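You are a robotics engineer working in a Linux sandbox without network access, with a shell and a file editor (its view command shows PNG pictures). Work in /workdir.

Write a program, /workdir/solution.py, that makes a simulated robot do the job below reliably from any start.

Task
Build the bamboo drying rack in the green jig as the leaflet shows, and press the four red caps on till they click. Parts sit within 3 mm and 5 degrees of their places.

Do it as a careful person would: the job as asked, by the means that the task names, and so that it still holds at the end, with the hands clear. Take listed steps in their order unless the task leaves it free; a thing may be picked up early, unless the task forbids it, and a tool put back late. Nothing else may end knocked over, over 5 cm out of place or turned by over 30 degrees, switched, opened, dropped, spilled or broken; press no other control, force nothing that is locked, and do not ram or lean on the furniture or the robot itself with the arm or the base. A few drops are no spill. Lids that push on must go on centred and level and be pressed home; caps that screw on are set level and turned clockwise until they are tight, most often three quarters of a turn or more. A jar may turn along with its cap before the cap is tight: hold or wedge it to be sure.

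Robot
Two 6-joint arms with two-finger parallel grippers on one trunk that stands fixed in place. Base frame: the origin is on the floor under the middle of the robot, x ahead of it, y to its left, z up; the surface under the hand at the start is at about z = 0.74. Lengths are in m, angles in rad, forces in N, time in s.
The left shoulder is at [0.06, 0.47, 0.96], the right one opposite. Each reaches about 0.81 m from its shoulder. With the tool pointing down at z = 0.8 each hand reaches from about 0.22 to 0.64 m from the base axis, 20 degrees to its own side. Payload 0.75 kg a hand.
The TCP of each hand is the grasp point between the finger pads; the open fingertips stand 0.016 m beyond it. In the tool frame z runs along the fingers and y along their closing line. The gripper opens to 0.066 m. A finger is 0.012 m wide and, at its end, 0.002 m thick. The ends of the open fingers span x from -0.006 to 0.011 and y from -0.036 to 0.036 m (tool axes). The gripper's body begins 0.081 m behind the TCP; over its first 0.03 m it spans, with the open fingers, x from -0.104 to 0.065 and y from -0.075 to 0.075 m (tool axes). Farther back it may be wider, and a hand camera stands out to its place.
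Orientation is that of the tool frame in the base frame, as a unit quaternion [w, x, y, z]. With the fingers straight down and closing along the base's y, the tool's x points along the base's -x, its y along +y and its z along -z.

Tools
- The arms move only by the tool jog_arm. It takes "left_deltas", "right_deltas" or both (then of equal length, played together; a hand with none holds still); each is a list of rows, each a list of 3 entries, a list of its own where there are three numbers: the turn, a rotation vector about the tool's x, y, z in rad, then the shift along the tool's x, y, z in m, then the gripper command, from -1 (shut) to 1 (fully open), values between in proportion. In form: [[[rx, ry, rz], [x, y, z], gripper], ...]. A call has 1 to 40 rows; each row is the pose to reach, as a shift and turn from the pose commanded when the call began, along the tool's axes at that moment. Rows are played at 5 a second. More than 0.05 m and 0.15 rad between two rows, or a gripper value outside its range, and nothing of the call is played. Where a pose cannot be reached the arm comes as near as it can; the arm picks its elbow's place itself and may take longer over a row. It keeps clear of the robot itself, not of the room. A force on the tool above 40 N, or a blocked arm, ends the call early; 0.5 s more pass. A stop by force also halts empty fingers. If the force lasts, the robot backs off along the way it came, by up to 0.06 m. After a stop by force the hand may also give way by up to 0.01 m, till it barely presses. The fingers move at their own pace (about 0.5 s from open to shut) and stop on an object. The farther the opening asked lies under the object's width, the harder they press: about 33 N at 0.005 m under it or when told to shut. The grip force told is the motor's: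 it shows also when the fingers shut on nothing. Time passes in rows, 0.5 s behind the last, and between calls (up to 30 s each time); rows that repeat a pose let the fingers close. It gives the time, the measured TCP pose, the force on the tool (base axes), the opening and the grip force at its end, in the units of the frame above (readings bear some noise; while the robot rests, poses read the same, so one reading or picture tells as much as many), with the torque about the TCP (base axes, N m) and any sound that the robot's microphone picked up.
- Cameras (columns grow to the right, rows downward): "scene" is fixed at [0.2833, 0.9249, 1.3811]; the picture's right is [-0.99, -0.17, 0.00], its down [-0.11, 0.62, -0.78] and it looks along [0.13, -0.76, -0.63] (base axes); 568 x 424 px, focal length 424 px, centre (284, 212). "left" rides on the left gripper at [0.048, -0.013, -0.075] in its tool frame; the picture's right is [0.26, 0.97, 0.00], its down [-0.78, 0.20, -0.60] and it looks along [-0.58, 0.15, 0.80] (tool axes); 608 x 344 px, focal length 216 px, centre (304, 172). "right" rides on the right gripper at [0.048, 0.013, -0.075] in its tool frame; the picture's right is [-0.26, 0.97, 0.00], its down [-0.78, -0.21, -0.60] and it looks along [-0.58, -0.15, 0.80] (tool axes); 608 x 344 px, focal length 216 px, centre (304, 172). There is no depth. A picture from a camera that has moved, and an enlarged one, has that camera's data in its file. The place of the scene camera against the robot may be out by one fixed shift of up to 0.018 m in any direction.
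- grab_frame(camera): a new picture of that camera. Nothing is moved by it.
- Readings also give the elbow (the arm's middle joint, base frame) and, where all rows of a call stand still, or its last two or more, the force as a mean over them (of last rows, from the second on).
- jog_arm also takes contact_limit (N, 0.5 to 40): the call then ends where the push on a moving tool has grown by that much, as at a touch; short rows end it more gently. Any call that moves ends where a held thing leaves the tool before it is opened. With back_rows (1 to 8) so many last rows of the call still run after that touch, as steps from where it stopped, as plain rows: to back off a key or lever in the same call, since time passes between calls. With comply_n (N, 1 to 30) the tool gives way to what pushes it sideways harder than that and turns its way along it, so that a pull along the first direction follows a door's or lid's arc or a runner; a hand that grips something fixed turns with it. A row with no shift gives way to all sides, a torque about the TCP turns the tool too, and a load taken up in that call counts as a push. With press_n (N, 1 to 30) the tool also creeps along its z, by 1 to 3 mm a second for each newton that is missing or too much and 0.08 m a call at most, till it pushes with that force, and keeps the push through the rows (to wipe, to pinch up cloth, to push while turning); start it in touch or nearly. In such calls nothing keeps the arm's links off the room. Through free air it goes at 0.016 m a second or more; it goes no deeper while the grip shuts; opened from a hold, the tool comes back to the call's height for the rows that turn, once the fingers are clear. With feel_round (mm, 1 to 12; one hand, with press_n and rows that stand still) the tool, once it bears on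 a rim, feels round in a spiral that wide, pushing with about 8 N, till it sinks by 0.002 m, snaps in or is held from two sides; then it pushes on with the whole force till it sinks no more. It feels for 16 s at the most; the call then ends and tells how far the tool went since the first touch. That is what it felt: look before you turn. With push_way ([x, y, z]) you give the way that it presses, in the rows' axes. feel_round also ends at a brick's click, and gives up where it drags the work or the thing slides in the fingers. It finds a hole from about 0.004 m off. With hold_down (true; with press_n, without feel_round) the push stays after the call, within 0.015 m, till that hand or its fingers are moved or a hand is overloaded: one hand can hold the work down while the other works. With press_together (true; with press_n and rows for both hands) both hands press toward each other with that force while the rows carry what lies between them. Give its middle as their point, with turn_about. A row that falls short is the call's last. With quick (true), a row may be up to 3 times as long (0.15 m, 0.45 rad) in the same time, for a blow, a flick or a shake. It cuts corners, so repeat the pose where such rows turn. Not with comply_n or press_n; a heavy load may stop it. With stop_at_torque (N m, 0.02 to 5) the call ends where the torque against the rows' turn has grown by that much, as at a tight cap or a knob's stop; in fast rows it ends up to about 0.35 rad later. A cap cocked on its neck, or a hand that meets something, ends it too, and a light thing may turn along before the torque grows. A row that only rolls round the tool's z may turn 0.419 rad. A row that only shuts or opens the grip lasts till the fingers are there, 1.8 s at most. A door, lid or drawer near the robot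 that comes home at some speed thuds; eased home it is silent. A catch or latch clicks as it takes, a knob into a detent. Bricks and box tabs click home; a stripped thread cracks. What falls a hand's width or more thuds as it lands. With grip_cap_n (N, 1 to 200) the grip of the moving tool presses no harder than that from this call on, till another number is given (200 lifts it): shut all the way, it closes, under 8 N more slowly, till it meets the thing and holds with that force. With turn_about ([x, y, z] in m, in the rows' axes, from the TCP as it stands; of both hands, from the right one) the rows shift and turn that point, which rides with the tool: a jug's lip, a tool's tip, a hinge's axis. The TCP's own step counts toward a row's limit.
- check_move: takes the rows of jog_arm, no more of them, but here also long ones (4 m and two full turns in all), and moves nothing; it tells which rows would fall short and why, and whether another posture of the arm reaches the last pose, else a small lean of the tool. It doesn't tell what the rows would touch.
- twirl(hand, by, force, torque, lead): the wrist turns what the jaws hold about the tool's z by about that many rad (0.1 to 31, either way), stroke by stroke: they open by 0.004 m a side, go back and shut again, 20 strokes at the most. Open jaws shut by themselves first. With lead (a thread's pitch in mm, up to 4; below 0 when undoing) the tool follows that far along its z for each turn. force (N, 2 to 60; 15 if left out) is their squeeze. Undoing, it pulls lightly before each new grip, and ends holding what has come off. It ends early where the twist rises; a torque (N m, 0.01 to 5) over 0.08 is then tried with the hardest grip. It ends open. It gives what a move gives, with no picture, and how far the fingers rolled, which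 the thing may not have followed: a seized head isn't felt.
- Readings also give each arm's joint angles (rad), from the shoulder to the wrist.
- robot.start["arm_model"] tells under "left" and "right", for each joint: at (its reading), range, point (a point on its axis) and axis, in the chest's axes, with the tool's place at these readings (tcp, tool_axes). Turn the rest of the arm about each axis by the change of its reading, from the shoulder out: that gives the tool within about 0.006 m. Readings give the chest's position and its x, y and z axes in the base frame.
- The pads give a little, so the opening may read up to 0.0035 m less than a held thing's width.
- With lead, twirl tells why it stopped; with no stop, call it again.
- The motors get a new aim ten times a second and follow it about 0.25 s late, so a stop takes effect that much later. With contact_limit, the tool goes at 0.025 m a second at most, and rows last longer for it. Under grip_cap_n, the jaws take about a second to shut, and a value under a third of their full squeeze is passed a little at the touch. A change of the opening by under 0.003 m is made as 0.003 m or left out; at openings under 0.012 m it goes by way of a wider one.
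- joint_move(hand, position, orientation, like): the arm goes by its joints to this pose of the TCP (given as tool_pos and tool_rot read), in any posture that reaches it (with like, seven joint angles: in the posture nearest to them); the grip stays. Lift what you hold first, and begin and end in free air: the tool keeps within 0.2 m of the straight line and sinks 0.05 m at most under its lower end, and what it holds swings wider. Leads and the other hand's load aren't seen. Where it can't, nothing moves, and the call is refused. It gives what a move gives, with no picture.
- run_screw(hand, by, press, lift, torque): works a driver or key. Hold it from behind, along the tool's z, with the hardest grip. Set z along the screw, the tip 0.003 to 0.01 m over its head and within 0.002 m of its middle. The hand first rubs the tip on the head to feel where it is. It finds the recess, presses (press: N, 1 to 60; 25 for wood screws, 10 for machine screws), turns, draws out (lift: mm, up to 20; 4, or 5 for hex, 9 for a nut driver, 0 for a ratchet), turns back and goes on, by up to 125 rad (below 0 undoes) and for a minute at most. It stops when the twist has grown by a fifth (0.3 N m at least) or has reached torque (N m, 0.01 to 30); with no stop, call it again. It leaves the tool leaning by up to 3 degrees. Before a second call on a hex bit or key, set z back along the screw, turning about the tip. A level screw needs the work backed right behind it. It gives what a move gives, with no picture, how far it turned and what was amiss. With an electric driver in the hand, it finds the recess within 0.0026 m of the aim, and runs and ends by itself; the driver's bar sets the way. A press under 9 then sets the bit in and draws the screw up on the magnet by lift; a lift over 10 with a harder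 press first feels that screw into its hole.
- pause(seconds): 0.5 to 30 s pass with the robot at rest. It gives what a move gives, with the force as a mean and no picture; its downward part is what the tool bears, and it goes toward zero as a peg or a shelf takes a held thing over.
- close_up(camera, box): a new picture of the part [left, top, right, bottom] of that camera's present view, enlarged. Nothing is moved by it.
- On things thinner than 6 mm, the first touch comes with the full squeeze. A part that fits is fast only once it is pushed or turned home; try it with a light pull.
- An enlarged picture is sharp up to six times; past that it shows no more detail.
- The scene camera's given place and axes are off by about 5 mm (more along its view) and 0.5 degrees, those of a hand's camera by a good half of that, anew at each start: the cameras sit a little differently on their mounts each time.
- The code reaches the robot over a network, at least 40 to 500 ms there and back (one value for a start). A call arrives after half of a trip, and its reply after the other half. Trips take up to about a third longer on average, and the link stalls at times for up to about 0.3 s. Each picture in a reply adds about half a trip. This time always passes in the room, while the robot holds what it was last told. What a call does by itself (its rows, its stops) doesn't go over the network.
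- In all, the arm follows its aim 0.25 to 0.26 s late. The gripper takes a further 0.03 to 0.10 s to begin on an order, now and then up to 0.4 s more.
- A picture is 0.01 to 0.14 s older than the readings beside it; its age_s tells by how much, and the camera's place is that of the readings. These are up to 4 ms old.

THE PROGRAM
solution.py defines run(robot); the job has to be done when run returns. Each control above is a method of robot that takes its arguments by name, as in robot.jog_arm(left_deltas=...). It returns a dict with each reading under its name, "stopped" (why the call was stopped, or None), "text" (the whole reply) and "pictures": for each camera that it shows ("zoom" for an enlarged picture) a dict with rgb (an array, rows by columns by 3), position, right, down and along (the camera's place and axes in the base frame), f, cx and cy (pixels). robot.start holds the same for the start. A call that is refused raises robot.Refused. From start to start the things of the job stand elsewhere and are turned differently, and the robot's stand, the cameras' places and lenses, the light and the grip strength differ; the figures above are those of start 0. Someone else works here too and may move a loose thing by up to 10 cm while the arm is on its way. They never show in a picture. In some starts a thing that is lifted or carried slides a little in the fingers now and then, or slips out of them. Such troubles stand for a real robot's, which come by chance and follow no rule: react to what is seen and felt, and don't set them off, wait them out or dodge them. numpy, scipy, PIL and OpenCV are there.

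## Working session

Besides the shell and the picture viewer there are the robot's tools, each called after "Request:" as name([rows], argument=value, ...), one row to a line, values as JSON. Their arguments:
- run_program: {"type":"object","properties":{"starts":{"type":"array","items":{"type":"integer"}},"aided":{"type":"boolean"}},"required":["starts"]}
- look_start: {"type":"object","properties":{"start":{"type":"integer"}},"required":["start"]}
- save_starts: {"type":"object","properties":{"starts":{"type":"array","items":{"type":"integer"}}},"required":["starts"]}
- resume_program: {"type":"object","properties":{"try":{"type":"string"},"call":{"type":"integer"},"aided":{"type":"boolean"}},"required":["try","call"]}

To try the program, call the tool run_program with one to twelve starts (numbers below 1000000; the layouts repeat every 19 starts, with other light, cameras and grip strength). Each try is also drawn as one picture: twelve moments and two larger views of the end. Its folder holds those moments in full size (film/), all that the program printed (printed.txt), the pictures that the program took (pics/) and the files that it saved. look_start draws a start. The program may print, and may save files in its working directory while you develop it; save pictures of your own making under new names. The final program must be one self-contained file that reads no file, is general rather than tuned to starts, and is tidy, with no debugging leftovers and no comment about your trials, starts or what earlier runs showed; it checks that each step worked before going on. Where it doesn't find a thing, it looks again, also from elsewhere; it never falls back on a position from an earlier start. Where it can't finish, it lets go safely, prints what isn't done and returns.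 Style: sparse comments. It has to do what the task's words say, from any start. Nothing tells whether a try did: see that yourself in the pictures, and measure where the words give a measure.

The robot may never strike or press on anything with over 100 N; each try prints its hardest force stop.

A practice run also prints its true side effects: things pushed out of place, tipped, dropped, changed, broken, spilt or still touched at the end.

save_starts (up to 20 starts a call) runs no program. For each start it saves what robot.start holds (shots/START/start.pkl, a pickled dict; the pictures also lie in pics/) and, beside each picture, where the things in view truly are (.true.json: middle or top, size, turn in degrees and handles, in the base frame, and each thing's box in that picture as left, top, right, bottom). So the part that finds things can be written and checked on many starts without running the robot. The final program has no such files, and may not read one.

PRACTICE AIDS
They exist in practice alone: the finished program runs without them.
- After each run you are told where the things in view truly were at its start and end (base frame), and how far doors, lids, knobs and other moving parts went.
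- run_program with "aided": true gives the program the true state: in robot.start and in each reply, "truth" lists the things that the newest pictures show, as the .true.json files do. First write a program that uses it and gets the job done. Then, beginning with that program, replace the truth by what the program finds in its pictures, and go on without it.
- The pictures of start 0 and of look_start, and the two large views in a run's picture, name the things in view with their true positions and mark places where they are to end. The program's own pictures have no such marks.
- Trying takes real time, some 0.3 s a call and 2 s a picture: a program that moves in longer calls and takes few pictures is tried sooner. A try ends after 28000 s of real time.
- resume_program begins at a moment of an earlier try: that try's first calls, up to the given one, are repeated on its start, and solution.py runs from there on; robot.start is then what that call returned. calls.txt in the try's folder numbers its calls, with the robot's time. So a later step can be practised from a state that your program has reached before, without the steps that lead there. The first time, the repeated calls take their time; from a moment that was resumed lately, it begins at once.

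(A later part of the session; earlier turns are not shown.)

Request:
run_program(starts=[117,1119,1020,1115,1035,1074,1072,1116], aided=true)

```text
start 117: the program ran to its end; ended at 2026 s after 1337 calls; force stops 0; side effects: none; picture: runs/052_start117/film.png
truly, at the start (base frame, m): dowelled foot middle [0.596, 0.17, 0.767], turned 180.0 degrees; notched rail middle [0.474, 0.316, 0.748], turned -7.0 degrees; green cover strip middle [0.436, 0.432, 0.756], turned 4.0 degrees; dowelled foot middle [0.61, -0.051, 0.767], turned 34.0 degrees; notched rail middle [0.405, 0.377, 0.748], turned 1.0 degrees; green cover strip middle [0.404, 0.532, 0.744], turned 0.0 degrees; bamboo slat middle [0.397, -0.097, 0.756], turned 2.0 degrees; bamboo slat middle [0.405, -0.146, 0.756], turned 0.0 degrees; bamboo slat middle [0.429, -0.201, 0.756], turned -5.0 degrees; bamboo slat middle [0.392, -0.266, 0.756], turned -1.0 degrees; bamboo slat middle [0.405, -0.308, 0.756], turned 0.0 degrees; dowel cap middle [0.533, -0.328, 0.749], turned -180.0 degrees; dowel cap middle [0.327, -0.367, 0.749], turned -70.0 degrees; dowel cap middle [0.571, -0.195, 0.749], turned 135.0 degrees; dowel cap middle [0.427, -0.351, 0.749], turned 98.0 degrees; red cracker pack middle [0.36, -0.425, 0.75], turned -2.0 degrees
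truly, at the end (base frame, m): dowelled foot middle [0.409, -0.008, 0.779], turned -90.0 degrees; notched rail middle [0.485, 0.114, 0.778], turned -90.0 degrees; green cover strip middle [0.485, 0.114, 0.79], turned -90.0 degrees; dowelled foot middle [0.41, 0.237, 0.779], turned 90.0 degrees; notched rail middle [0.335, 0.115, 0.778], turned -90.0 degrees; green cover strip middle [0.335, 0.114, 0.79], turned -90.0 degrees; bamboo slat middle [0.409, 0.198, 0.782], turned 0.0 degrees; bamboo slat middle [0.41, 0.156, 0.782], turned 0.0 degrees; bamboo slat middle [0.409, 0.115, 0.782], turned 0.0 degrees; bamboo slat middle [0.409, 0.072, 0.782], turned 180.0 degrees; bamboo slat middle [0.41, 0.03, 0.782], turned 0.0 degrees; dowel cap middle [0.484, -0.008, 0.803], turned -172.0 degrees; dowel cap middle [0.334, -0.008, 0.803], turned -71.0 degrees; dowel cap middle [0.485, 0.236, 0.803], turned 168.0 degrees; dowel cap middle [0.335, 0.237, 0.803], turned 154.0 degrees; yellow cracker pack middle [0.36, -0.515, 0.75], turned 2.0 degrees
1333 Trouble: a cover has been moved.
2026 The rack is built.
cpu 136

start 1119: the program ran to its end; ended at 1673 s after 1008 calls; force stops 0; side effects: none; picture: runs/052_start1119/film.png
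truly, at the start (base frame, m): dowelled foot middle [0.618, 0.421, 0.767], turned -4.0 degrees; notched rail middle [0.439, 0.5, 0.748], turned -2.0 degrees; green cover strip middle [0.436, 0.643, 0.756], turned 1.0 degrees; dowelled foot middle [0.626, 0.146, 0.767], turned 1.0 degrees; notched rail middle [0.461, 0.576, 0.748], turned -6.0 degrees; green cover strip middle [0.468, 0.703, 0.756], turned 0.0 degrees; bamboo slat middle [0.405, 0.116, 0.756], turned 8.0 degrees; bamboo slat middle [0.414, 0.053, 0.756], turned -6.0 degrees; bamboo slat middle [0.463, -0.003, 0.756], turned 2.0 degrees; bamboo slat middle [0.397, -0.062, 0.756], turned -4.0 degrees; bamboo slat middle [0.384, -0.12, 0.756], turned -1.0 degrees; dowel cap middle [0.535, -0.161, 0.749], turned 58.0 degrees; dowel cap middle [0.596, -0.185, 0.749], turned 82.0 degrees; dowel cap middle [0.596, -0.032, 0.749], turned -26.0 degrees; dowel cap middle [0.554, 0.166, 0.749], turned 157.0 degrees; red cracker pack middle [0.36, -0.225, 0.75], turned -2.0 degrees
truly, at the end (base frame, m): dowelled foot middle [0.409, 0.192, 0.779], turned 90.0 degrees; notched rail middle [0.485, 0.314, 0.778], turned -90.0 degrees; green cover strip middle [0.484, 0.314, 0.79], turned -90.0 degrees; dowelled foot middle [0.409, 0.436, 0.779], turned -90.0 degrees; notched rail middle [0.335, 0.314, 0.778], turned -90.0 degrees; green cover strip middle [0.334, 0.314, 0.79], turned -90.0 degrees; bamboo slat middle [0.41, 0.398, 0.782], turned 0.0 degrees; bamboo slat middle [0.41, 0.357, 0.782], turned 0.0 degrees; bamboo slat middle [0.411, 0.314, 0.782], turned 0.0 degrees; bamboo slat middle [0.411, 0.272, 0.782], turned 0.0 degrees; bamboo slat middle [0.411, 0.23, 0.782], turned 0.0 degrees; dowel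 cap middle [0.484, 0.192, 0.803], turned 105.0 degrees; dowel cap middle [0.334, 0.192, 0.803], turned 86.0 degrees; dowel cap middle [0.334, 0.436, 0.803], turned 20.0 degrees; dowel cap middle [0.484, 0.437, 0.803], turned -169.0 degrees; noodle cracker box right front ear middle [0.324, -0.466, 0.741], turned to -0.0 degrees (shut 90.0, open 0.0)
truly, parts that move: noodle cracker box right front ear turns from 90 (shut) to 0 (open) degrees: -0 at the start, -0 to -0 on the way, -0 at the end
1672 The rack is built.
cpu 109

start 1020: the program ran to its end; ended at 2065 s after 1458 calls; force stops 0; side effects: none; picture: runs/052_start1020/film.png
truly, at the start (base frame, m): dowelled foot middle [0.612, 0.151, 0.767], turned -29.0 degrees; notched rail middle [0.414, 0.362, 0.748], turned 4.0 degrees; green cover strip middle [0.436, 0.493, 0.756], turned -1.0 degrees; dowelled foot middle [0.462, -0.304, 0.767], turned 87.0 degrees; notched rail middle [0.405, 0.424, 0.748], turned -2.0 degrees; green cover strip middle [0.507, 0.557, 0.756], turned -8.0 degrees; bamboo slat middle [0.391, -0.036, 0.756], turned -5.0 degrees; bamboo slat middle [0.405, -0.096, 0.756], turned 0.0 degrees; bamboo slat middle [0.42, -0.159, 0.756], turned -2.0 degrees; bamboo slat middle [0.48, -0.204, 0.755], turned 1.0 degrees; bamboo slat middle [0.405, -0.258, 0.756], turned 0.0 degrees; dowel cap middle [0.563, -0.009, 0.749], turned 87.0 degrees; dowel cap middle [0.543, -0.07, 0.749], turned 52.0 degrees; dowel cap middle [0.639, -0.272, 0.749], turned 92.0 degrees; dowel cap middle [0.553, -0.156, 0.749], turned 175.0 degrees; red cracker pack middle [0.36, -0.375, 0.75], turned -2.0 degrees
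truly, at the end (base frame, m): dowelled foot middle [0.409, 0.287, 0.779], turned 90.0 degrees; notched rail middle [0.485, 0.164, 0.778], turned -90.0 degrees; green cover strip middle [0.484, 0.164, 0.79], turned -90.0 degrees; dowelled foot middle [0.409, 0.042, 0.779], turned -90.0 degrees; notched rail middle [0.334, 0.165, 0.778], turned -90.0 degrees; green cover strip middle [0.334, 0.165, 0.79], turned -90.0 degrees; bamboo slat middle [0.41, 0.248, 0.782], turned 0.0 degrees; bamboo slat middle [0.41, 0.206, 0.782], turned 0.0 degrees; bamboo slat middle [0.41, 0.164, 0.782], turned 0.0 degrees; bamboo slat middle [0.41, 0.122, 0.782], turned 0.0 degrees; bamboo slat middle [0.41, 0.081, 0.782], turned 180.0 degrees; dowel cap middle [0.484, 0.287, 0.803], turned 88.0 degrees; dowel cap middle [0.334, 0.287, 0.803], turned 106.0 degrees; yellow cracker pack middle [0.36, -0.465, 0.75], turned 2.0 degrees; red cracker pack middle [0.36, -0.375, 0.75], turned -2.0 degrees; noodle cracker box right front ear middle [0.324, -0.616, 0.741], turned to -0.0 degrees (shut 90.0, open 0.0)
truly, parts that move: noodle cracker box right front ear turns from 90 (shut) to 0 (open) degrees: -0 at the start, -0 to -0 on the way, -0 at the end
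382 Trouble: a rail has been moved.
551 Trouble: the left arm stopped.
649 Trouble: the left arm stopped.
893 Trouble: the left arm stopped.
2065 The rack is built.
cpu 199

start 1115: the program ran to its end; ended at 2249 s after 1606 calls; force stops 0; side effects: none; picture: runs/052_start1115/film.png
truly, at the start (base frame, m): dowelled foot middle [0.612, 0.151, 0.767], turned -29.0 degrees; notched rail middle [0.414, 0.362, 0.748], turned 4.0 degrees; green cover strip middle [0.436, 0.493, 0.756], turned -1.0 degrees; dowelled foot middle [0.462, -0.304, 0.767], turned 87.0 degrees; notched rail middle [0.405, 0.424, 0.748], turned -2.0 degrees; green cover strip middle [0.507, 0.557, 0.756], turned -8.0 degrees; bamboo slat middle [0.391, -0.036, 0.756], turned -5.0 degrees; bamboo slat middle [0.405, -0.096, 0.756], turned 0.0 degrees; bamboo slat middle [0.42, -0.159, 0.756], turned -2.0 degrees; bamboo slat middle [0.48, -0.204, 0.755], turned 1.0 degrees; bamboo slat middle [0.405, -0.258, 0.756], turned 0.0 degrees; dowel cap middle [0.563, -0.009, 0.749], turned 87.0 degrees; dowel cap middle [0.543, -0.07, 0.749], turned 52.0 degrees; dowel cap middle [0.639, -0.272, 0.749], turned 92.0 degrees; dowel cap middle [0.553, -0.156, 0.749], turned 175.0 degrees; red cracker pack middle [0.36, -0.375, 0.75], turned -2.0 degrees
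truly, at the end (base frame, m): dowelled foot middle [0.409, 0.042, 0.779], turned 90.0 degrees; notched rail middle [0.334, 0.164, 0.778], turned -90.0 degrees; green cover strip middle [0.484, 0.164, 0.79], turned 90.0 degrees; dowelled foot middle [0.409, 0.287, 0.779], turned 90.0 degrees; notched rail middle [0.484, 0.164, 0.778], turned -90.0 degrees; green cover strip middle [0.335, 0.164, 0.79], turned -90.0 degrees; bamboo slat middle [0.408, 0.248, 0.782], turned 0.0 degrees; bamboo slat middle [0.409, 0.206, 0.782], turned 0.0 degrees; bamboo slat middle [0.409, 0.164, 0.782], turned 0.0 degrees; bamboo slat middle [0.41, 0.122, 0.782], turned 0.0 degrees; bamboo slat middle [0.41, 0.081, 0.782], turned 180.0 degrees; dowel cap middle [0.484, 0.287, 0.803], turned 70.0 degrees; dowel cap middle [0.334, 0.287, 0.803], turned 101.0 degrees; dowel cap middle [0.334, 0.042, 0.803], turned 144.0 degrees; dowel cap middle [0.484, 0.042, 0.803], turned -155.0 degrees; yellow cracker pack middle [0.36, -0.465, 0.75], turned 2.0 degrees
274 Trouble: a foot has been moved.
1514 Trouble: a cover did not go in.
2092 Trouble: a cap has been moved.
2248 The rack is built.
cpu 223

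start 1035: the program ran to its end; ended at 2160 s after 1218 calls; force stops 0; side effects: none; picture: runs/052_start1035/film.png
truly, at the start (base frame, m): dowelled foot middle [0.618, 0.14, 0.767], turned 21.0 degrees; notched rail middle [0.494, 0.33, 0.748], turned -1.0 degrees; green cover strip middle [0.435, 0.437, 0.756], turned 0.0 degrees; dowelled foot middle [0.618, -0.099, 0.767], turned 18.0 degrees; notched rail middle [0.454, 0.39, 0.748], turned 3.0 degrees; green cover strip middle [0.436, 0.485, 0.756], turned 4.0 degrees; bamboo slat middle [0.385, -0.09, 0.756], turned -1.0 degrees; bamboo slat middle [0.408, -0.146, 0.756], turned 0.0 degrees; bamboo slat middle [0.408, -0.201, 0.756], turned 1.0 degrees; bamboo slat middle [0.403, -0.254, 0.756], turned 4.0 degrees; bamboo slat middle [0.463, -0.307, 0.756], turned 4.0 degrees; dowel cap middle [0.666, -0.322, 0.749], turned -45.0 degrees; dowel cap middle [0.543, 0.113, 0.749], turned 81.0 degrees; dowel cap middle [0.544, -0.225, 0.749], turned 40.0 degrees; dowel cap middle [0.626, -0.261, 0.749], turned 19.0 degrees; red cracker pack middle [0.36, -0.425, 0.75], turned -2.0 degrees
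truly, at the end (base frame, m): dowelled foot middle [0.409, -0.008, 0.779], turned 90.0 degrees; notched rail middle [0.334, 0.114, 0.778], turned -90.0 degrees; green cover strip middle [0.335, 0.114, 0.79], turned -90.0 degrees; dowelled foot middle [0.409, 0.236, 0.779], turned 90.0 degrees; notched rail middle [0.485, 0.114, 0.778], turned -90.0 degrees; green cover strip middle [0.484, 0.114, 0.79], turned -90.0 degrees; bamboo slat middle [0.41, 0.198, 0.782], turned 0.0 degrees; bamboo slat middle [0.41, 0.156, 0.782], turned 0.0 degrees; bamboo slat middle [0.41, 0.115, 0.782], turned 0.0 degrees; bamboo slat middle [0.409, 0.072, 0.782], turned 180.0 degrees; bamboo slat middle [0.409, 0.03, 0.782], turned 180.0 degrees; dowel cap middle [0.334, -0.008, 0.803], turned -9.0 degrees; dowel cap middle [0.484, 0.236, 0.803], turned 50.0 degrees; dowel cap middle [0.334, 0.236, 0.803], turned 104.0 degrees; dowel cap middle [0.484, -0.008, 0.803], turned 75.0 degrees; yellow cracker pack middle [0.36, -0.515, 0.75], turned 2.0 degrees
196 Trouble: a foot has been moved.
2160 The rack is built.
cpu 141

start 1074: the program ran to its end; ended at 1559 s after 1139 calls; force stops 0; side effects: none; picture: runs/052_start1074/film.png
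truly, at the start (base frame, m): dowelled foot middle [0.449, 0.424, 0.767], turned 99.0 degrees; notched rail middle [0.412, 0.361, 0.748], turned 1.0 degrees; green cover strip middle [0.466, 0.493, 0.756], turned 4.0 degrees; dowelled foot middle [0.564, -0.044, 0.767], turned -8.0 degrees; notched rail middle [0.638, 0.348, 0.748], turned 89.0 degrees; green cover strip middle [0.412, 0.581, 0.751], turned 8.0 degrees; bamboo slat middle [0.422, -0.057, 0.756], turned 0.0 degrees; bamboo slat middle [0.405, -0.096, 0.756], turned 0.0 degrees; bamboo slat middle [0.388, -0.153, 0.756], turned 2.0 degrees; bamboo slat middle [0.41, -0.205, 0.756], turned -5.0 degrees; bamboo slat middle [0.417, -0.298, 0.751], turned -7.0 degrees; dowel cap middle [0.382, -0.015, 0.749], turned 179.0 degrees; dowel cap middle [0.57, -0.191, 0.749], turned -26.0 degrees; dowel cap middle [0.619, -0.12, 0.749], turned -156.0 degrees; dowel cap middle [0.627, -0.227, 0.749], turned -23.0 degrees; red cracker pack middle [0.36, -0.375, 0.75], turned -2.0 degrees
truly, at the end (base frame, m): dowelled foot middle [0.409, 0.042, 0.779], turned 90.0 degrees; notched rail middle [0.484, 0.164, 0.778], turned -90.0 degrees; green cover strip middle [0.485, 0.164, 0.79], turned -90.0 degrees; dowelled foot middle [0.409, 0.287, 0.779], turned 90.0 degrees; notched rail middle [0.334, 0.165, 0.778], turned 90.0 degrees; green cover strip middle [0.335, 0.164, 0.79], turned -90.0 degrees; bamboo slat middle [0.409, 0.248, 0.782], turned 0.0 degrees; bamboo slat middle [0.408, 0.206, 0.782], turned 0.0 degrees; bamboo slat middle [0.408, 0.164, 0.782], turned 0.0 degrees; bamboo slat middle [0.409, 0.123, 0.782], turned 0.0 degrees; bamboo slat middle [0.409, 0.081, 0.782], turned 0.0 degrees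; dowel cap middle [0.484, 0.287, 0.803], turned -151.0 degrees; dowel cap middle [0.484, 0.042, 0.803], turned 3.0 degrees; dowel cap middle [0.334, 0.287, 0.803], turned -72.0 degrees; dowel cap middle [0.334, 0.042, 0.803], turned 12.0 degrees; yellow cracker pack middle [0.36, -0.465, 0.75], turned 2.0 degrees
1559 The rack is built.
cpu 120

start 1072: the program ran to its end; ended at 2061 s after 1254 calls; force stops 0; side effects: none; picture: runs/052_start1072/film.png
truly, at the start (base frame, m): dowelled foot middle [0.629, 0.348, 0.767], turned 4.0 degrees; notched rail middle [0.469, 0.52, 0.748], turned 6.0 degrees; green cover strip middle [0.433, 0.648, 0.756], turned 1.0 degrees; dowelled foot middle [0.578, 0.003, 0.767], turned 28.0 degrees; notched rail middle [0.46, 0.574, 0.748], turned 0.0 degrees; green cover strip middle [0.469, 0.726, 0.75], turned 0.0 degrees; bamboo slat middle [0.405, 0.108, 0.756], turned 0.0 degrees; bamboo slat middle [0.405, 0.054, 0.756], turned 0.0 degrees; bamboo slat middle [0.405, 0.0, 0.756], turned 0.0 degrees; bamboo slat middle [0.391, -0.055, 0.756], turned 7.0 degrees; bamboo slat middle [0.405, -0.108, 0.756], turned 0.0 degrees; dowel cap middle [0.404, 0.146, 0.749], turned 91.0 degrees; dowel cap middle [0.634, 0.17, 0.749], turned -1.0 degrees; dowel cap middle [0.323, -0.163, 0.749], turned 75.0 degrees; dowel cap middle [0.548, -0.171, 0.749], turned 88.0 degrees; red cracker pack middle [0.36, -0.225, 0.75], turned -2.0 degrees
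truly, at the end (base frame, m): dowelled foot middle [0.411, 0.194, 0.779], turned 90.0 degrees; notched rail middle [0.485, 0.315, 0.778], turned -90.0 degrees; green cover strip middle [0.485, 0.315, 0.79], turned -90.0 degrees; dowelled foot middle [0.409, 0.437, 0.779], turned 90.0 degrees; notched rail middle [0.336, 0.316, 0.778], turned -90.0 degrees; green cover strip middle [0.335, 0.316, 0.79], turned -89.0 degrees; bamboo slat middle [0.409, 0.399, 0.782], turned 0.0 degrees; bamboo slat middle [0.41, 0.357, 0.782], turned 0.0 degrees; bamboo slat middle [0.41, 0.315, 0.782], turned 0.0 degrees; bamboo slat middle [0.411, 0.274, 0.782], turned 0.0 degrees; bamboo slat middle [0.411, 0.232, 0.782], turned 0.0 degrees; dowel cap middle [0.484, 0.436, 0.803], turned 159.0 degrees; dowel cap middle [0.334, 0.437, 0.803], turned 74.0 degrees; dowel cap middle [0.486, 0.194, 0.803], turned 66.0 degrees; dowel cap middle [0.327, 0.181, 0.803], turned 166.0 degrees; noodle cracker box right front ear middle [0.324, -0.466, 0.741], turned to -0.0 degrees (shut 90.0, open 0.0)
truly, parts that move: noodle cracker box right front ear turns from 90 (shut) to 0 (open) degrees: -0 at the start, -0 to -0 on the way, -0 at the end; noodle cracker box right side turns from 90 (shut) to 0 (open) degrees: 0 at the start, 0 to 0 on the way, 0 at the end
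1804 Trouble: a pose is out of reach.
1809 Trouble: a pose is out of reach.
1811 Trouble: a pose is out of reach.
2054 Stopped: no cap was found.
2061 Not in place: cap.
cpu 120

start 1116: the program ran to its end; ended at 1805 s after 1274 calls; force stops 0; side effects: none; picture: runs/052_start1116/film.png
truly, at the start (base frame, m): dowelled foot middle [0.601, 0.177, 0.767], turned 8.0 degrees; notched rail middle [0.426, 0.308, 0.748], turned -1.0 degrees; green cover strip middle [0.435, 0.44, 0.756], turned 5.0 degrees; dowelled foot middle [0.596, -0.067, 0.767], turned -1.0 degrees; notched rail middle [0.509, 0.367, 0.748], turned -175.0 degrees; green cover strip middle [0.435, 0.493, 0.756], turned 0.0 degrees; bamboo slat middle [0.405, -0.092, 0.756], turned 0.0 degrees; bamboo slat middle [0.432, -0.154, 0.756], turned -1.0 degrees; bamboo slat middle [0.515, -0.204, 0.753], turned -2.0 degrees; bamboo slat middle [0.383, -0.251, 0.756], turned 2.0 degrees; bamboo slat middle [0.368, -0.34, 0.75], turned 0.0 degrees; dowel cap middle [0.745, -0.265, 0.749], turned 154.0 degrees; dowel cap middle [0.675, -0.294, 0.749], turned -38.0 degrees; dowel cap middle [0.546, 0.016, 0.749], turned -129.0 degrees; dowel cap middle [0.584, -0.247, 0.749], turned -62.0 degrees; red cracker pack middle [0.36, -0.425, 0.75], turned -2.0 degrees
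truly, at the end (base frame, m): dowelled foot middle [0.41, -0.007, 0.779], turned 90.0 degrees; notched rail middle [0.336, 0.115, 0.778], turned -90.0 degrees; green cover strip middle [0.336, 0.115, 0.79], turned -90.0 degrees; dowelled foot middle [0.41, 0.237, 0.779], turned 90.0 degrees; notched rail middle [0.485, 0.115, 0.778], turned 90.0 degrees; green cover strip middle [0.486, 0.115, 0.79], turned -90.0 degrees; bamboo slat middle [0.411, 0.199, 0.782], turned 0.0 degrees; bamboo slat middle [0.41, 0.157, 0.782], turned 0.0 degrees; bamboo slat middle [0.41, 0.115, 0.782], turned 0.0 degrees; bamboo slat middle [0.409, 0.073, 0.782], turned -180.0 degrees; bamboo slat middle [0.411, 0.032, 0.782], turned 0.0 degrees; dowel cap middle [0.335, -0.007, 0.803], turned 133.0 degrees; dowel cap middle [0.485, -0.007, 0.803], turned 12.0 degrees; dowel cap middle [0.485, 0.237, 0.803], turned -16.0 degrees; dowel cap middle [0.335, 0.237, 0.803], turned -67.0 degrees; yellow cracker pack middle [0.36, -0.515, 0.75], turned 2.0 degrees
1543 Trouble: a cap has been moved.
1805 The rack is built.
cpu 128
```

```bash
cd /workdir; ls dev/src; wc -l dev/src/*; ls runs | tail -12
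```

```text
a_geom.py
b_arm.py
c_shapes.py
d_colour.py
e_vision.py
e_world.py
f_calib.py
g_bench.py
h_plan.py
i_build.py
   105 dev/src/a_geom.py
   241 dev/src/b_arm.py
   164 dev/src/c_shapes.py
    44 dev/src/d_colour.py
   276 dev/src/e_vision.py
   230 dev/src/e_world.py
   181 dev/src/f_calib.py
   170 dev/src/g_bench.py
   252 dev/src/h_plan.py
   577 dev/src/i_build.py
  2240 total
048_start123
048_start129
048_start134
048_start98
052_start1020
052_start1035
052_start1072
052_start1074
052_start1115
052_start1116
052_start1119
052_start117
```

```bash
cd /workdir; cat dev/lg.sh; cat dev/ev.sh; dev/lg.sh 052_start1072 1730 1830 | cut -c1-220 | head -150
```

```text
#!/bin/sh
# usage: lg.sh RUN [from call] [to call] [extra grep -v pattern]
f=/workdir/runs/$1/log.txt
awk -v a=${2:-0} -v b=${3:-99999} '{n=substr($2,2)+0; if(n>=a&&n<=b) print}' $f | grep -v "${4:-  lower}" | awk '{ if($3=="confirm"){buf[n++]=$0} else { if($3!="SURVEY") for(i=0;i<n;i++) print buf[i]; n=0; print } }' | sed 's/^ *[0-9.]* //; s/  */ /g; s/\[ /[/g; s/\["\(left\|right\) joints allow.*//' | cut -c1-170
#!/bin/sh
# unusual events of runs
for r in "$@"; do echo "== $r"; /workdir/dev/lg.sh $r 0 9000 | grep -E "PRINT|VERIFY .* False|LOOSE (10|5)|TEXT stopped|SURVEY|press .*gap 0.0 $" | sed "s/SURVEY {.*'foot': \(.\), 'rail': \(.\), 'slat': \(.\), 'cover': \(.\), 'cap': \(.\)}/SURVEY \1\2\3\4\5/; s/the commanded.*//; s/ roll.*pitch.*//; s/ mm .* deg//" | cut -c1-100 | awk '{printf "%s | ", $0} END{print ""}'
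awk '/ anchor /{a++} /PECK .* stirred/{n++} /PECK .* in left/{printf "%s%d ", substr($4,1,2), n; n=0} END{print ""}' /workdir/runs/$r/log.txt; done
```

```bash
cd /workdir; tail -150 runs/052_start1072/log.txt | cut -c1-240
```

```text
1637.2 #1017   lower [ -1.   -0.2 -23.2] [0.28, 0.22, -0.11] lag 4.5 free 5.1 F [ 1.4 -0.9  2.6]
1638.2 #1018   lower [ -1.2  -0.2 -19.6] [0.12, 0.04, 0.12] lag 4.5 free 5.1 F [ 2.  -1.7  3.7]
1639.4 #1019   lower [  0.7  -0.8 -17.3] [0.15, 0.02, 0.11] lag 4.6 free 5.1 F [ 1.5 -1.   1.5]
1640.5 #1020   lower [  0.9  -0.7 -14.9] [0.2, -0.11, 0.04] lag 3.8 free 5.1 F [0.7 0.4 2.9]
1641.5 #1021   lower [  1.6  -0.4 -13.4] [0.07, -0.38, 0.25] lag 2.3 free 5.1 F [-2.2  0.9  1.4]
1642.6 #1022   lower [  1.5   0.3 -13.5] [0.17, -0.19, -0.01] lag 2.4 free 5.1 F [-2.   1.6  2.5]
1643.7 #1023   lower [  1.4   0.3 -13.4] [0.16, -0.2, -0.01] lag 2.4 free 5.1 F [-2.3  0.9  2.8]
1644.8 #1024   lower [  1.5   0.3 -12.8] [0.04, -0.35, 0.03] lag 1.7 free 5.1 F [-3.8  1.4  0.4]
1648.7 #1026 PECK cap stirred left -1.4
1651.4 #1027 PECK cap stirred left -2.5
1654.2 #1028 PECK cap stirred left -3.6
1654.2 #1029 in_hand fit 586 [ 0.4 -0.7 -0.3] mm [-0.4 -0.1  0. ] deg share 1.00 n 26
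1654.2 #1030    cap fit 587 [-0.4 -0.3  0.4] mm [0.1 0.  0. ] deg share 1.00 n 32
1654.2 #1030    cap turned fit 588 [-0.5 -0.3  0.4] mm [0.  0.2 0. ] deg share 0.97 n 31
1654.2 #1030 PECK cap high end left -3.5
1656.9 #1031   lower [-0.5 -0.6 -8.6] [-0.01, 0.35, -0.17] lag 4.5 free 5.1 F [ 2.9 -1.7  3.8]
1657.9 #1032   lower [-0.4 -0.1 -5.9] [0.13, 0.37, -0.4] lag 4.3 free 5.1 F [ 2.9 -1.4  3. ]
1659.0 #1033   lower [ 0.  -0.4 -4.6] [-0.25, -0.21, 0.42] lag 4.6 free 5.1 F [2.4 1.3 3.8]
1660.0 #1034   lower [-0.3 -0.2 -2.7] [-0.19, -0.27, 0.13] lag 4.3 free 5.1 F [2.8 2.4 4.1]
1661.1 #1035   lower [-0.3 -0.2 -1.8] [0.13, 0.01, -0.66] lag 4.9 free 5.1 F [2.6 0.  4.2]
1662.1 #1036   lower [-0.7 -0.  -1.2] [-0.1, 0.13, -0.05] lag 5.8 free 5.1 F [1.2 0.4 9.4]
1662.1 #1036 PECK cap in left 1.2
1663.7 #1038 in_hand fit 589 [ 0.3 -0.6 -0.3] mm [-0.1 -0.1  0. ] deg share 0.97 n 29
1663.7 #1039    cap fit 590 [-0.4 -0.1  0.4] mm [ 0. -0.  0.] deg share 0.97 n 31
1663.7 #1039    cap turned fit 591 [-0.3 -0.1  0.3] mm [ 0.  -0.3  0. ] deg share 0.97 n 30
1668.3 #1040   press [0.9 0.1 1.7] lag 1.6 F [ 1.1 -0.2 -0.4] gap 17.9 
1671.8 #1041 TEXT None ["left joints allow a turn about the tool's z of: [4.887, -1.047]", 'heard: snap']
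1671.8 #1041   press [1.  0.  1.8] lag 1.2 F [ 2.2 -0.1 -0.4] gap 17.9 heard: snap
1673.2 #1042 seated cap [ 0.  -0.8  1.8] yaw 0.6 roll -0.4 pitch -0.7 lag 2.7
1687.8 #1049 confirm cap fit 592 [ 329.8 -163.8  740.1] yaw 23.3 roll -0.0 pitch -0.0 share 1.00 shown 1.00 colour 0.97
1687.8 #1049   hollow 148 152
1687.8 #1049   hollow 225 224
1687.8 #1049 WAY direct cap [ 329.8 -163.8  740.1] yaw 23.3 roll -0.0 pitch -0.0 left cost 3.3 lean 35 at [ 0.   5.7 21.5] open 0.044 -> [489.6 195.1 792.7] yaw 15.0 roll 0.0 pitch 0.0
1691.3 #1051 pregrasp fit 593 [ 0.6 -0.3  0.4] mm [ 0.  0. -0.] deg share 0.99 shown 0.00 colour 0.76
1691.3 #1051   lower [ -0.6  -0.7 -42.1] [-0.14, 0.39, 0.4] lag 3.1 free 2.6 F [ 0.5 -1.8  2.2]
1692.9 #1052   lower [ -0.6  -0.5 -34.6] [-0.05, 0.22, 0.13] lag 1.6 free 2.6 F [0.4 0.2 2.9]
1693.9 #1053   lower [ -0.6  -0.6 -29.7] [0.11, 0.2, 0.06] lag 2.7 free 2.9 F [ 1.5 -2.2  2.4]
1695.0 #1054   lower [ -0.9  -3.2 -19.5] [-0.61, -0.04, -0.52] lag -1.5 free 2.9 F [-4.4 12.2  2.3]
1696.1 #1055   lower [ -0.4  -2.8 -10.5] [-0.94, -0.15, -0.18] lag -3.0 free 2.9 F [-4.8 11.9  3. ]
1697.2 #1056   lower [ 0.7 -0.1 -4.9] [-0.27, -0.25, 0.26] lag -2.1 free 3.0 F [-5.  11.5  3.4]
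1698.5 #1057   lower [-0.3  1.9 -1.5] [0.3, 0.03, 0.26] lag -1.9 free 3.4 F [ 0.3 -0.3  2.2]
1699.6 #1058   lower [-1.5  2.1 -1.1] [0.67, 0.25, -0.24] lag 1.1 free 3.4 F [ 0.8 -0.7  2.3]
1700.7 #1059   lower [-1.4  1.1  0.4] [0.47, 0.21, 0.12] lag 1.0 free 3.4 F [ 1.6 -3.5  4.5]
1700.7 #1060 pregrasp fit 594 [0.1 0.2 1.3] mm [-0.1 -0.1  0. ] deg share 0.91 shown 0.00 colour 0.86
1702.9 #1061 picked cap gap 17.9
1710.4 #1065 in_hand fit 595 [-0.2 -0.6  1.2] mm [-0.3 -0.4  0. ] deg share 1.00 n 33
1710.4 #1066    cap fit 596 [-2.2 -0.5  1. ] mm [-0.3 -0.   0. ] deg share 0.97 n 36
1710.4 #1066    cap turned fit 597 [-2.1 -0.5  0.9] mm [-0.3 -0.1  0. ] deg share 0.97 n 36
1713.4 #1068 in_hand fit 598 [ 0.5 -0.9 -0. ] mm [-0.5 -0.2  0. ] deg share 1.00 n 33
1713.4 #1069    cap fit 599 [-0.4 -0.2 -0.1] mm [-0.1 -0.1  0. ] deg share 0.97 n 36
1713.4 #1069    cap turned fit 600 [-0.3 -0.2 -0.1] mm [-0.1 -0.3  0. ] deg share 0.97 n 36
1713.4 #1069 anchor [ 1.1 -1.3  0.5] mm [-0.   0.1  0. ] deg
1713.4 #1069   lower [ -1.2  -1.5 -36.1] [0.46, 0.68, 0.2] lag 6.7 free 3.2 F [ 2.2 -0.2  3.9]
1715.8 #1070   lower [  0.1  -2.  -27.7] [0.12, 0.06, 0.22] lag 4.2 free 3.2 F [-2.8  1.1  1.3]
1716.8 #1071   lower [ -0.7  -0.9 -23.5] [-0.09, 0.21, -0.17] lag 5.1 free 3.2 F [ 1.  -1.1  2.9]
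1717.9 #1072   lower [  0.1   0.3 -20.7] [-0.08, 0.06, -0.1] lag 6.0 free 3.2 F [-0.2  0.2  2.8]
1718.9 #1073   lower [  0.4   0.5 -18.6] [-0.03, 0.05, -0.05] lag 6.6 free 3.2 F [0.8 0.4 2.8]
1720.0 #1074   lower [  0.7   0.5 -15.7] [-0.02, -0.11, 0.06] lag 5.8 free 3.2 F [ 0.3 -0.1  2.9]
1721.0 #1075   lower [  1.1   0.2 -13.3] [-0.16, -0.18, 0.08] lag 4.8 free 3.2 F [-1.9  0.7  3. ]
1722.1 #1076   lower [  1.1   0.3 -13. ] [-0.13, -0.24, 0.08] lag 4.6 free 3.2 F [-1.5  0.4  1.9]
1723.2 #1077   lower [  1.4   0.2 -11.7] [-0.17, -0.38, 0.09] lag 3.3 free 3.2 F [-3.8  1.6  2.2]
1727.3 #1079 PECK cap stirred left -3.4
1729.9 #1080 PECK cap stirred left -6.6
1729.9 #1081 in_hand fit 602 [ 0.2 -1.   0. ] mm [-0.5 -0.3  0. ] deg share 1.00 n 32
1729.9 #1082    cap fit 603 [-0.2  0.1  0.1] mm [ 0.1 -0.1 -0. ] deg share 1.00 n 37
1729.9 #1082    cap turned fit 604 [-0.2  0.1  0.1] mm [ 0.1 -0.2 -0. ] deg share 1.00 n 37
1729.9 #1082 PECK cap high end left -6.4
1732.5 #1083   lower [ 1.8 -1.6 -4.9] [-0.79, 0.25, 0.58] lag 4.5 free 3.2 F [-1.7  0.4  2.1]
1733.6 #1084   lower [ 1.2 -1.1 -2.8] [-0.47, 0.18, 0.41] lag 3.9 free 3.2 F [-1.5  1.   2.4]
1734.7 #1085   lower [ 0.8 -0.8 -2.1] [-0.07, -0.05, 0.01] lag 4.8 free 3.2 F [-5.1  3.1  5.2]
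1735.7 #1086   lower [ 0.4 -0.6 -2. ] [0.05, 0.0, -0.16] lag 6.2 free 3.2 F [-6.   3.9  7.3]
1735.7 #1086 PECK cap in left 2.0
1737.2 #1088 in_hand fit 605 [ 0.3 -1.  -0.1] mm [-0.3 -0.1  0. ] deg share 0.97 n 28
1737.2 #1089    cap fit 606 [-0.4 -0.1  0.1] mm [-0.1 -0.   0. ] deg share 0.95 n 35
1737.2 #1089    cap turned fit 607 [-0.3 -0.1  0.1] mm [-0.2 -0.1  0. ] deg share 0.95 n 35
1742.0 #1090 TEXT None ["left joints allow a turn about the tool's z of: [1.396, -4.712]", 'heard: snap']
1742.0 #1090   press [-1.1  1.6  0.9] lag 2.3 F [0.8 0.1 1.9] gap 17.9 heard: snap
1743.4 #1091 seated cap [-0.7  2.2  0.9] yaw -1.1 roll 0.8 pitch 0.4 lag -1.0
1759.2 #1099 confirm cap fit 608 [ 554.5 -167.1  740.2] yaw 28.4 roll -0.0 pitch 0.0 share 0.99 shown 1.00 colour 0.94
1759.2 #1099   hollow 220 218
1759.2 #1099   hollow 109 106
1759.2 #1099 WAY direct cap [ 554.5 -167.1  740.2] yaw 28.4 roll -0.0 pitch 0.0 right cost 5.3 lean 45 at [-5.   5.  20.6] open 0.044 -> [339.6 194.8 792.7] yaw 105.0 roll 0.0 pitch 0.0
1763.0 #1101 pregrasp fit 609 [-1.  -0.3 -0.1] mm [-0.1  0.   0. ] deg share 1.00 shown 0.00 colour 0.92
1763.0 #1101   lower [ -2.4  -2.  -44.6] [-0.64, -0.03, 0.19] lag 5.5 free 2.9 F [0.4 2.1 2.4]
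1764.5 #1102   lower [ -1.8  -0.5 -39.1] [-0.4, 0.11, 0.03] lag 6.1 free 2.9 F [0.5 0.7 1.4]
1765.6 #1103   lower [ -0.4   0.7 -32.9] [-0.3, 0.13, 0.08] lag 6.0 free 2.9 F [0.  0.1 1.8]
1766.7 #1104   lower [  0.6   1.8 -24.2] [0.05, -0.19, 0.02] lag 3.4 free 2.9 F [-3.5 -2.3  1.8]
1767.7 #1105   lower [  1.5   1.7 -17.6] [0.22, -0.35, 0.02] lag 2.9 free 2.9 F [-5.4 -3.4  3.9]
1768.8 #1106   lower [  0.6  -0.1 -11.8] [0.21, -0.42, 0.05] lag 3.0 free 3.6 F [-5.6 -4.8  2.8]
1769.8 #1107   lower [ 0.3 -1.1 -7.4] [0.06, -0.17, 0.05] lag 2.6 free 3.6 F [-3.4 -4.6  3. ]
1770.9 #1108   lower [-0.2 -2.1 -6.4] [0.17, 0.22, 0.13] lag 4.1 free 3.6 F [-1.7 -2.9  3. ]
1771.9 #1109   lower [-0.9 -3.4 -6. ] [0.03, 0.38, -0.22] lag 5.8 free 3.6 F [-0.9 -0.1  3.4]
1773.1 #1110   lower [-0.5 -3.3 -4.2] [-0.35, 0.12, -0.22] lag 6.0 free 3.6 F [0.7 0.5 2.5]
1774.3 #1111   lower [ 1.  -0.3 -0.8] [-0.12, -0.07, -0.25] lag 4.2 free 3.6 F [1.7 2.7 0.8]
1775.3 #1112   lower [ 0.8  0.2 -0.6] [-0.16, -0.09, -0.17] lag 5.1 free 3.6 F [-1.2 -0.3  2.6]
1776.5 #1113   lower [1.1 0.2 0.6] [0.24, -0.03, 0.26] lag 4.8 free 3.6 F [-4.4 -3.9  5.8]
1776.5 #1114 pregrasp fit 610 [ 0.4 -0.1  1.1] mm [-0.4 -0.1  0. ] deg share 0.68 shown 0.00 colour 0.60
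1778.8 #1115 picked cap gap 17.3
1786.5 #1119 in_hand fit 611 [1.1 0.7 0.7] mm [ 0.1 -0.1  0. ] deg share 0.53 n 16
1786.5 #1119    try 1 fit 612 [3.6 1.6 0.2] mm [ 0.7 -7.8  0. ] deg share 0.70 n 19
1786.5 #1119    try 10 fit 613 [ 7.5  2.1 -0.7] mm [ 1.1 -7.9  0. ] deg share 0.92 n 24
1786.5 #1119 LOOSE 10 fit 613 [ 7.5  2.1 -0.7] mm [ 1.1 -7.9  0. ] deg share 0.92 n 24
1786.5 #1120    cap fit 614 [-4.7  1.5  1.7] mm [ 0.1 -0.8  0. ] deg share 0.91 n 42
1786.5 #1120    cap turned fit 615 [-1.7  1.   1.1] mm [ 0.  -5.2  0. ] deg share 0.87 n 39
1789.6 #1122 in_hand fit 616 [0.6 0.7 0.3] mm [ 0.2 -0.2  0. ] deg share 0.48 n 15
1789.6 #1122    try 1 fit 617 [ 3.2  1.3 -0. ] mm [ 0.5 -6.7  0. ] deg share 0.64 n 18
1789.6 #1122    try 10 fit 618 [ 9.   1.1 -2.6] mm [ 0.2 -4.6  0. ] deg share 0.67 n 22
1789.6 #1122    try 10 fit 619 [ 9.6  1.1 -2.9] mm [ 0.4 -4.6  0. ] deg share 0.69 n 22
1789.6 #1122 LOOSE 10 fit 619 [ 9.6  1.1 -2.9] mm [ 0.4 -4.6  0. ] deg share 0.69 n 22
1789.6 #1122    try 10 fit 620 [ 9.2  1.2 -2.6] mm [ 0.8 -5.1  0. ] deg share 0.77 n 23
1789.6 #1123    cap fit 621 [-6.8  2.   2.3] mm [ 0.4 -0.8  0.1] deg share 0.82 n 36
1789.6 #1123    cap turned fit 622 [1.7 0.3 0.6] mm [ -0.2 -13.7   0. ] deg share 0.68 n 28
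1789.6 #1123 anchor [ 0.4 -0.6 -1.2] mm [-0.1 -0.1  0.1] deg
1789.6 #1123   lower [ -4.3  -5.1 -28.7] [-11.88, 7.21, 0.11] lag 4.3 free 2.5 F [-0.3 -1.4  1.5]
1792.7 #1124   lower [ -2.   -1.6 -19.7] [-4.49, 3.38, 0.26] lag 1.2 free 2.5 F [ -4.6 -12.8   1.3]
1794.0 #1125   lower [ -1.1  -0.3 -17.8] [-1.75, 1.11, 0.47] lag 2.0 free 2.5 F [-2.8 -7.6  1.4]
1795.1 #1126   lower [ -0.9  -1.  -18. ] [-0.87, 0.76, 0.08] lag 4.0 free 2.5 F [-2.6 -7.4  0.2]
1796.4 #1127   lower [  0.1   1.7 -10.1] [-0.13, 0.29, 0.1] lag -1.9 free 2.5 F [1.1 1.8 1.1]
1800.3 #1129 PECK cap stirred left -11.7
1800.3 #1130 in_hand fit 624 [ 0.5  0.5 -0.1] mm [ 0.5 -0.   0. ] deg share 1.00 n 11
1800.3 #1131    cap fit 625 [-0.9  0.7  0.5] mm [ 0.6 -0.2  0.1] deg share 0.68 n 27
1800.3 #1131    cap turned fit 626 [ 1.3  0.5 -0.4] mm [ 0.4 -5.4  0. ] deg share 0.68 n 27
1800.3 #1131 PECK cap high end left -11.5
1802.8 #1132   lower [2.3 6.4 1.2] [0.32, -1.08, -0.11] lag 12.5 free 2.5 F [ -4.9 -11.5   7.9]
1802.8 #1132 PECK cap in left -1.2
1804.3 #1134 in_hand fit 627 [ 0.1  0.1 -0. ] mm [ 0.1 -0.   0. ] deg share 1.00 n 10
1804.3 #1135    cap fit 628 [-0.4  1.3  0.6] mm [ 1.2 -0.3  0.1] deg share 0.72 n 29
1804.3 #1135    cap turned fit 629 [ 2.3  1.1 -0.5] mm [ 0.8 -7.1  0.1] deg share 0.68 n 27
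1804.3 #1135 PRINT Trouble: a pose is out of reach.
1809.3 #1137 OFF right [19.2 -2.2 28.1] mm [ 0.6  1.5 -0.4] deg q [1.18, 1.25, 0.29, -0.06, 1.15, 0.23] rows 8 ['right hand out of reach, approached as far as the arm can: row 7 (row 7: joint 2 at its end (1 is at the shoulder); short by 0.
1809.3 #1137 PRINT Trouble: a pose is out of reach.
1811.4 #1138 OFF right [-1.8  0.1 -2.4] mm [-0.3 -1.2  0.1] deg q [1.18, 1.23, 0.21, -0.06, 1.22, 0.23] rows 8 ['right hand out of reach, approached as far as the arm can: row 6 (row 6: the arm is stretched; short by 0.005 m and 0.0 rad)', 
1811.4 #1138 PRINT Trouble: a pose is out of reach.
1908.2 #1180 confirm cap fit 643 [328.3 191.8 800.9] yaw 52.9 roll 90.0 pitch -0.0 share 0.20 shown 1.00 colour 0.86
1908.2 #1180   hollow 82 102
1908.2 #1180 confirm cap fit 645 [ 554.1 -167.6  740.2] yaw 28.4 roll 0.0 pitch 0.0 share 0.00 shown 1.00 colour 0.00
1908.2 #1180   hollow 56 58
1908.2 #1180   hollow 109 113
1908.2 #1180 SURVEY {'foot': 0, 'rail': 0, 'slat': 0, 'cover': 0, 'cap': 0}
1980.5 #1212 confirm cap fit 652 [334.  188.1 792.2] yaw 12.0 roll -0.0 pitch 0.0 share 0.17 shown 1.00 colour 0.66
1980.5 #1212   hollow 218 174
1980.5 #1212   hollow 238 166
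1980.5 #1212 SURVEY {'foot': 0, 'rail': 0, 'slat': 0, 'cover': 0, 'cap': 0}
2053.7 #1253 confirm cap fit 659 [331.6 182.3 792.5] yaw -0.8 roll 0.0 pitch -0.0 share 0.38 shown 1.00 colour 0.97
2053.7 #1253   hollow 226 228
2053.7 #1253   hollow 232 230
2053.7 #1253   hollow 204 203
2053.7 #1253 SURVEY {'foot': 0, 'rail': 0, 'slat': 0, 'cover': 0, 'cap': 0}
2053.7 #1253 PRINT Stopped: no cap was found.
2061.1 #1254 PRINT Not in place: cap.
```

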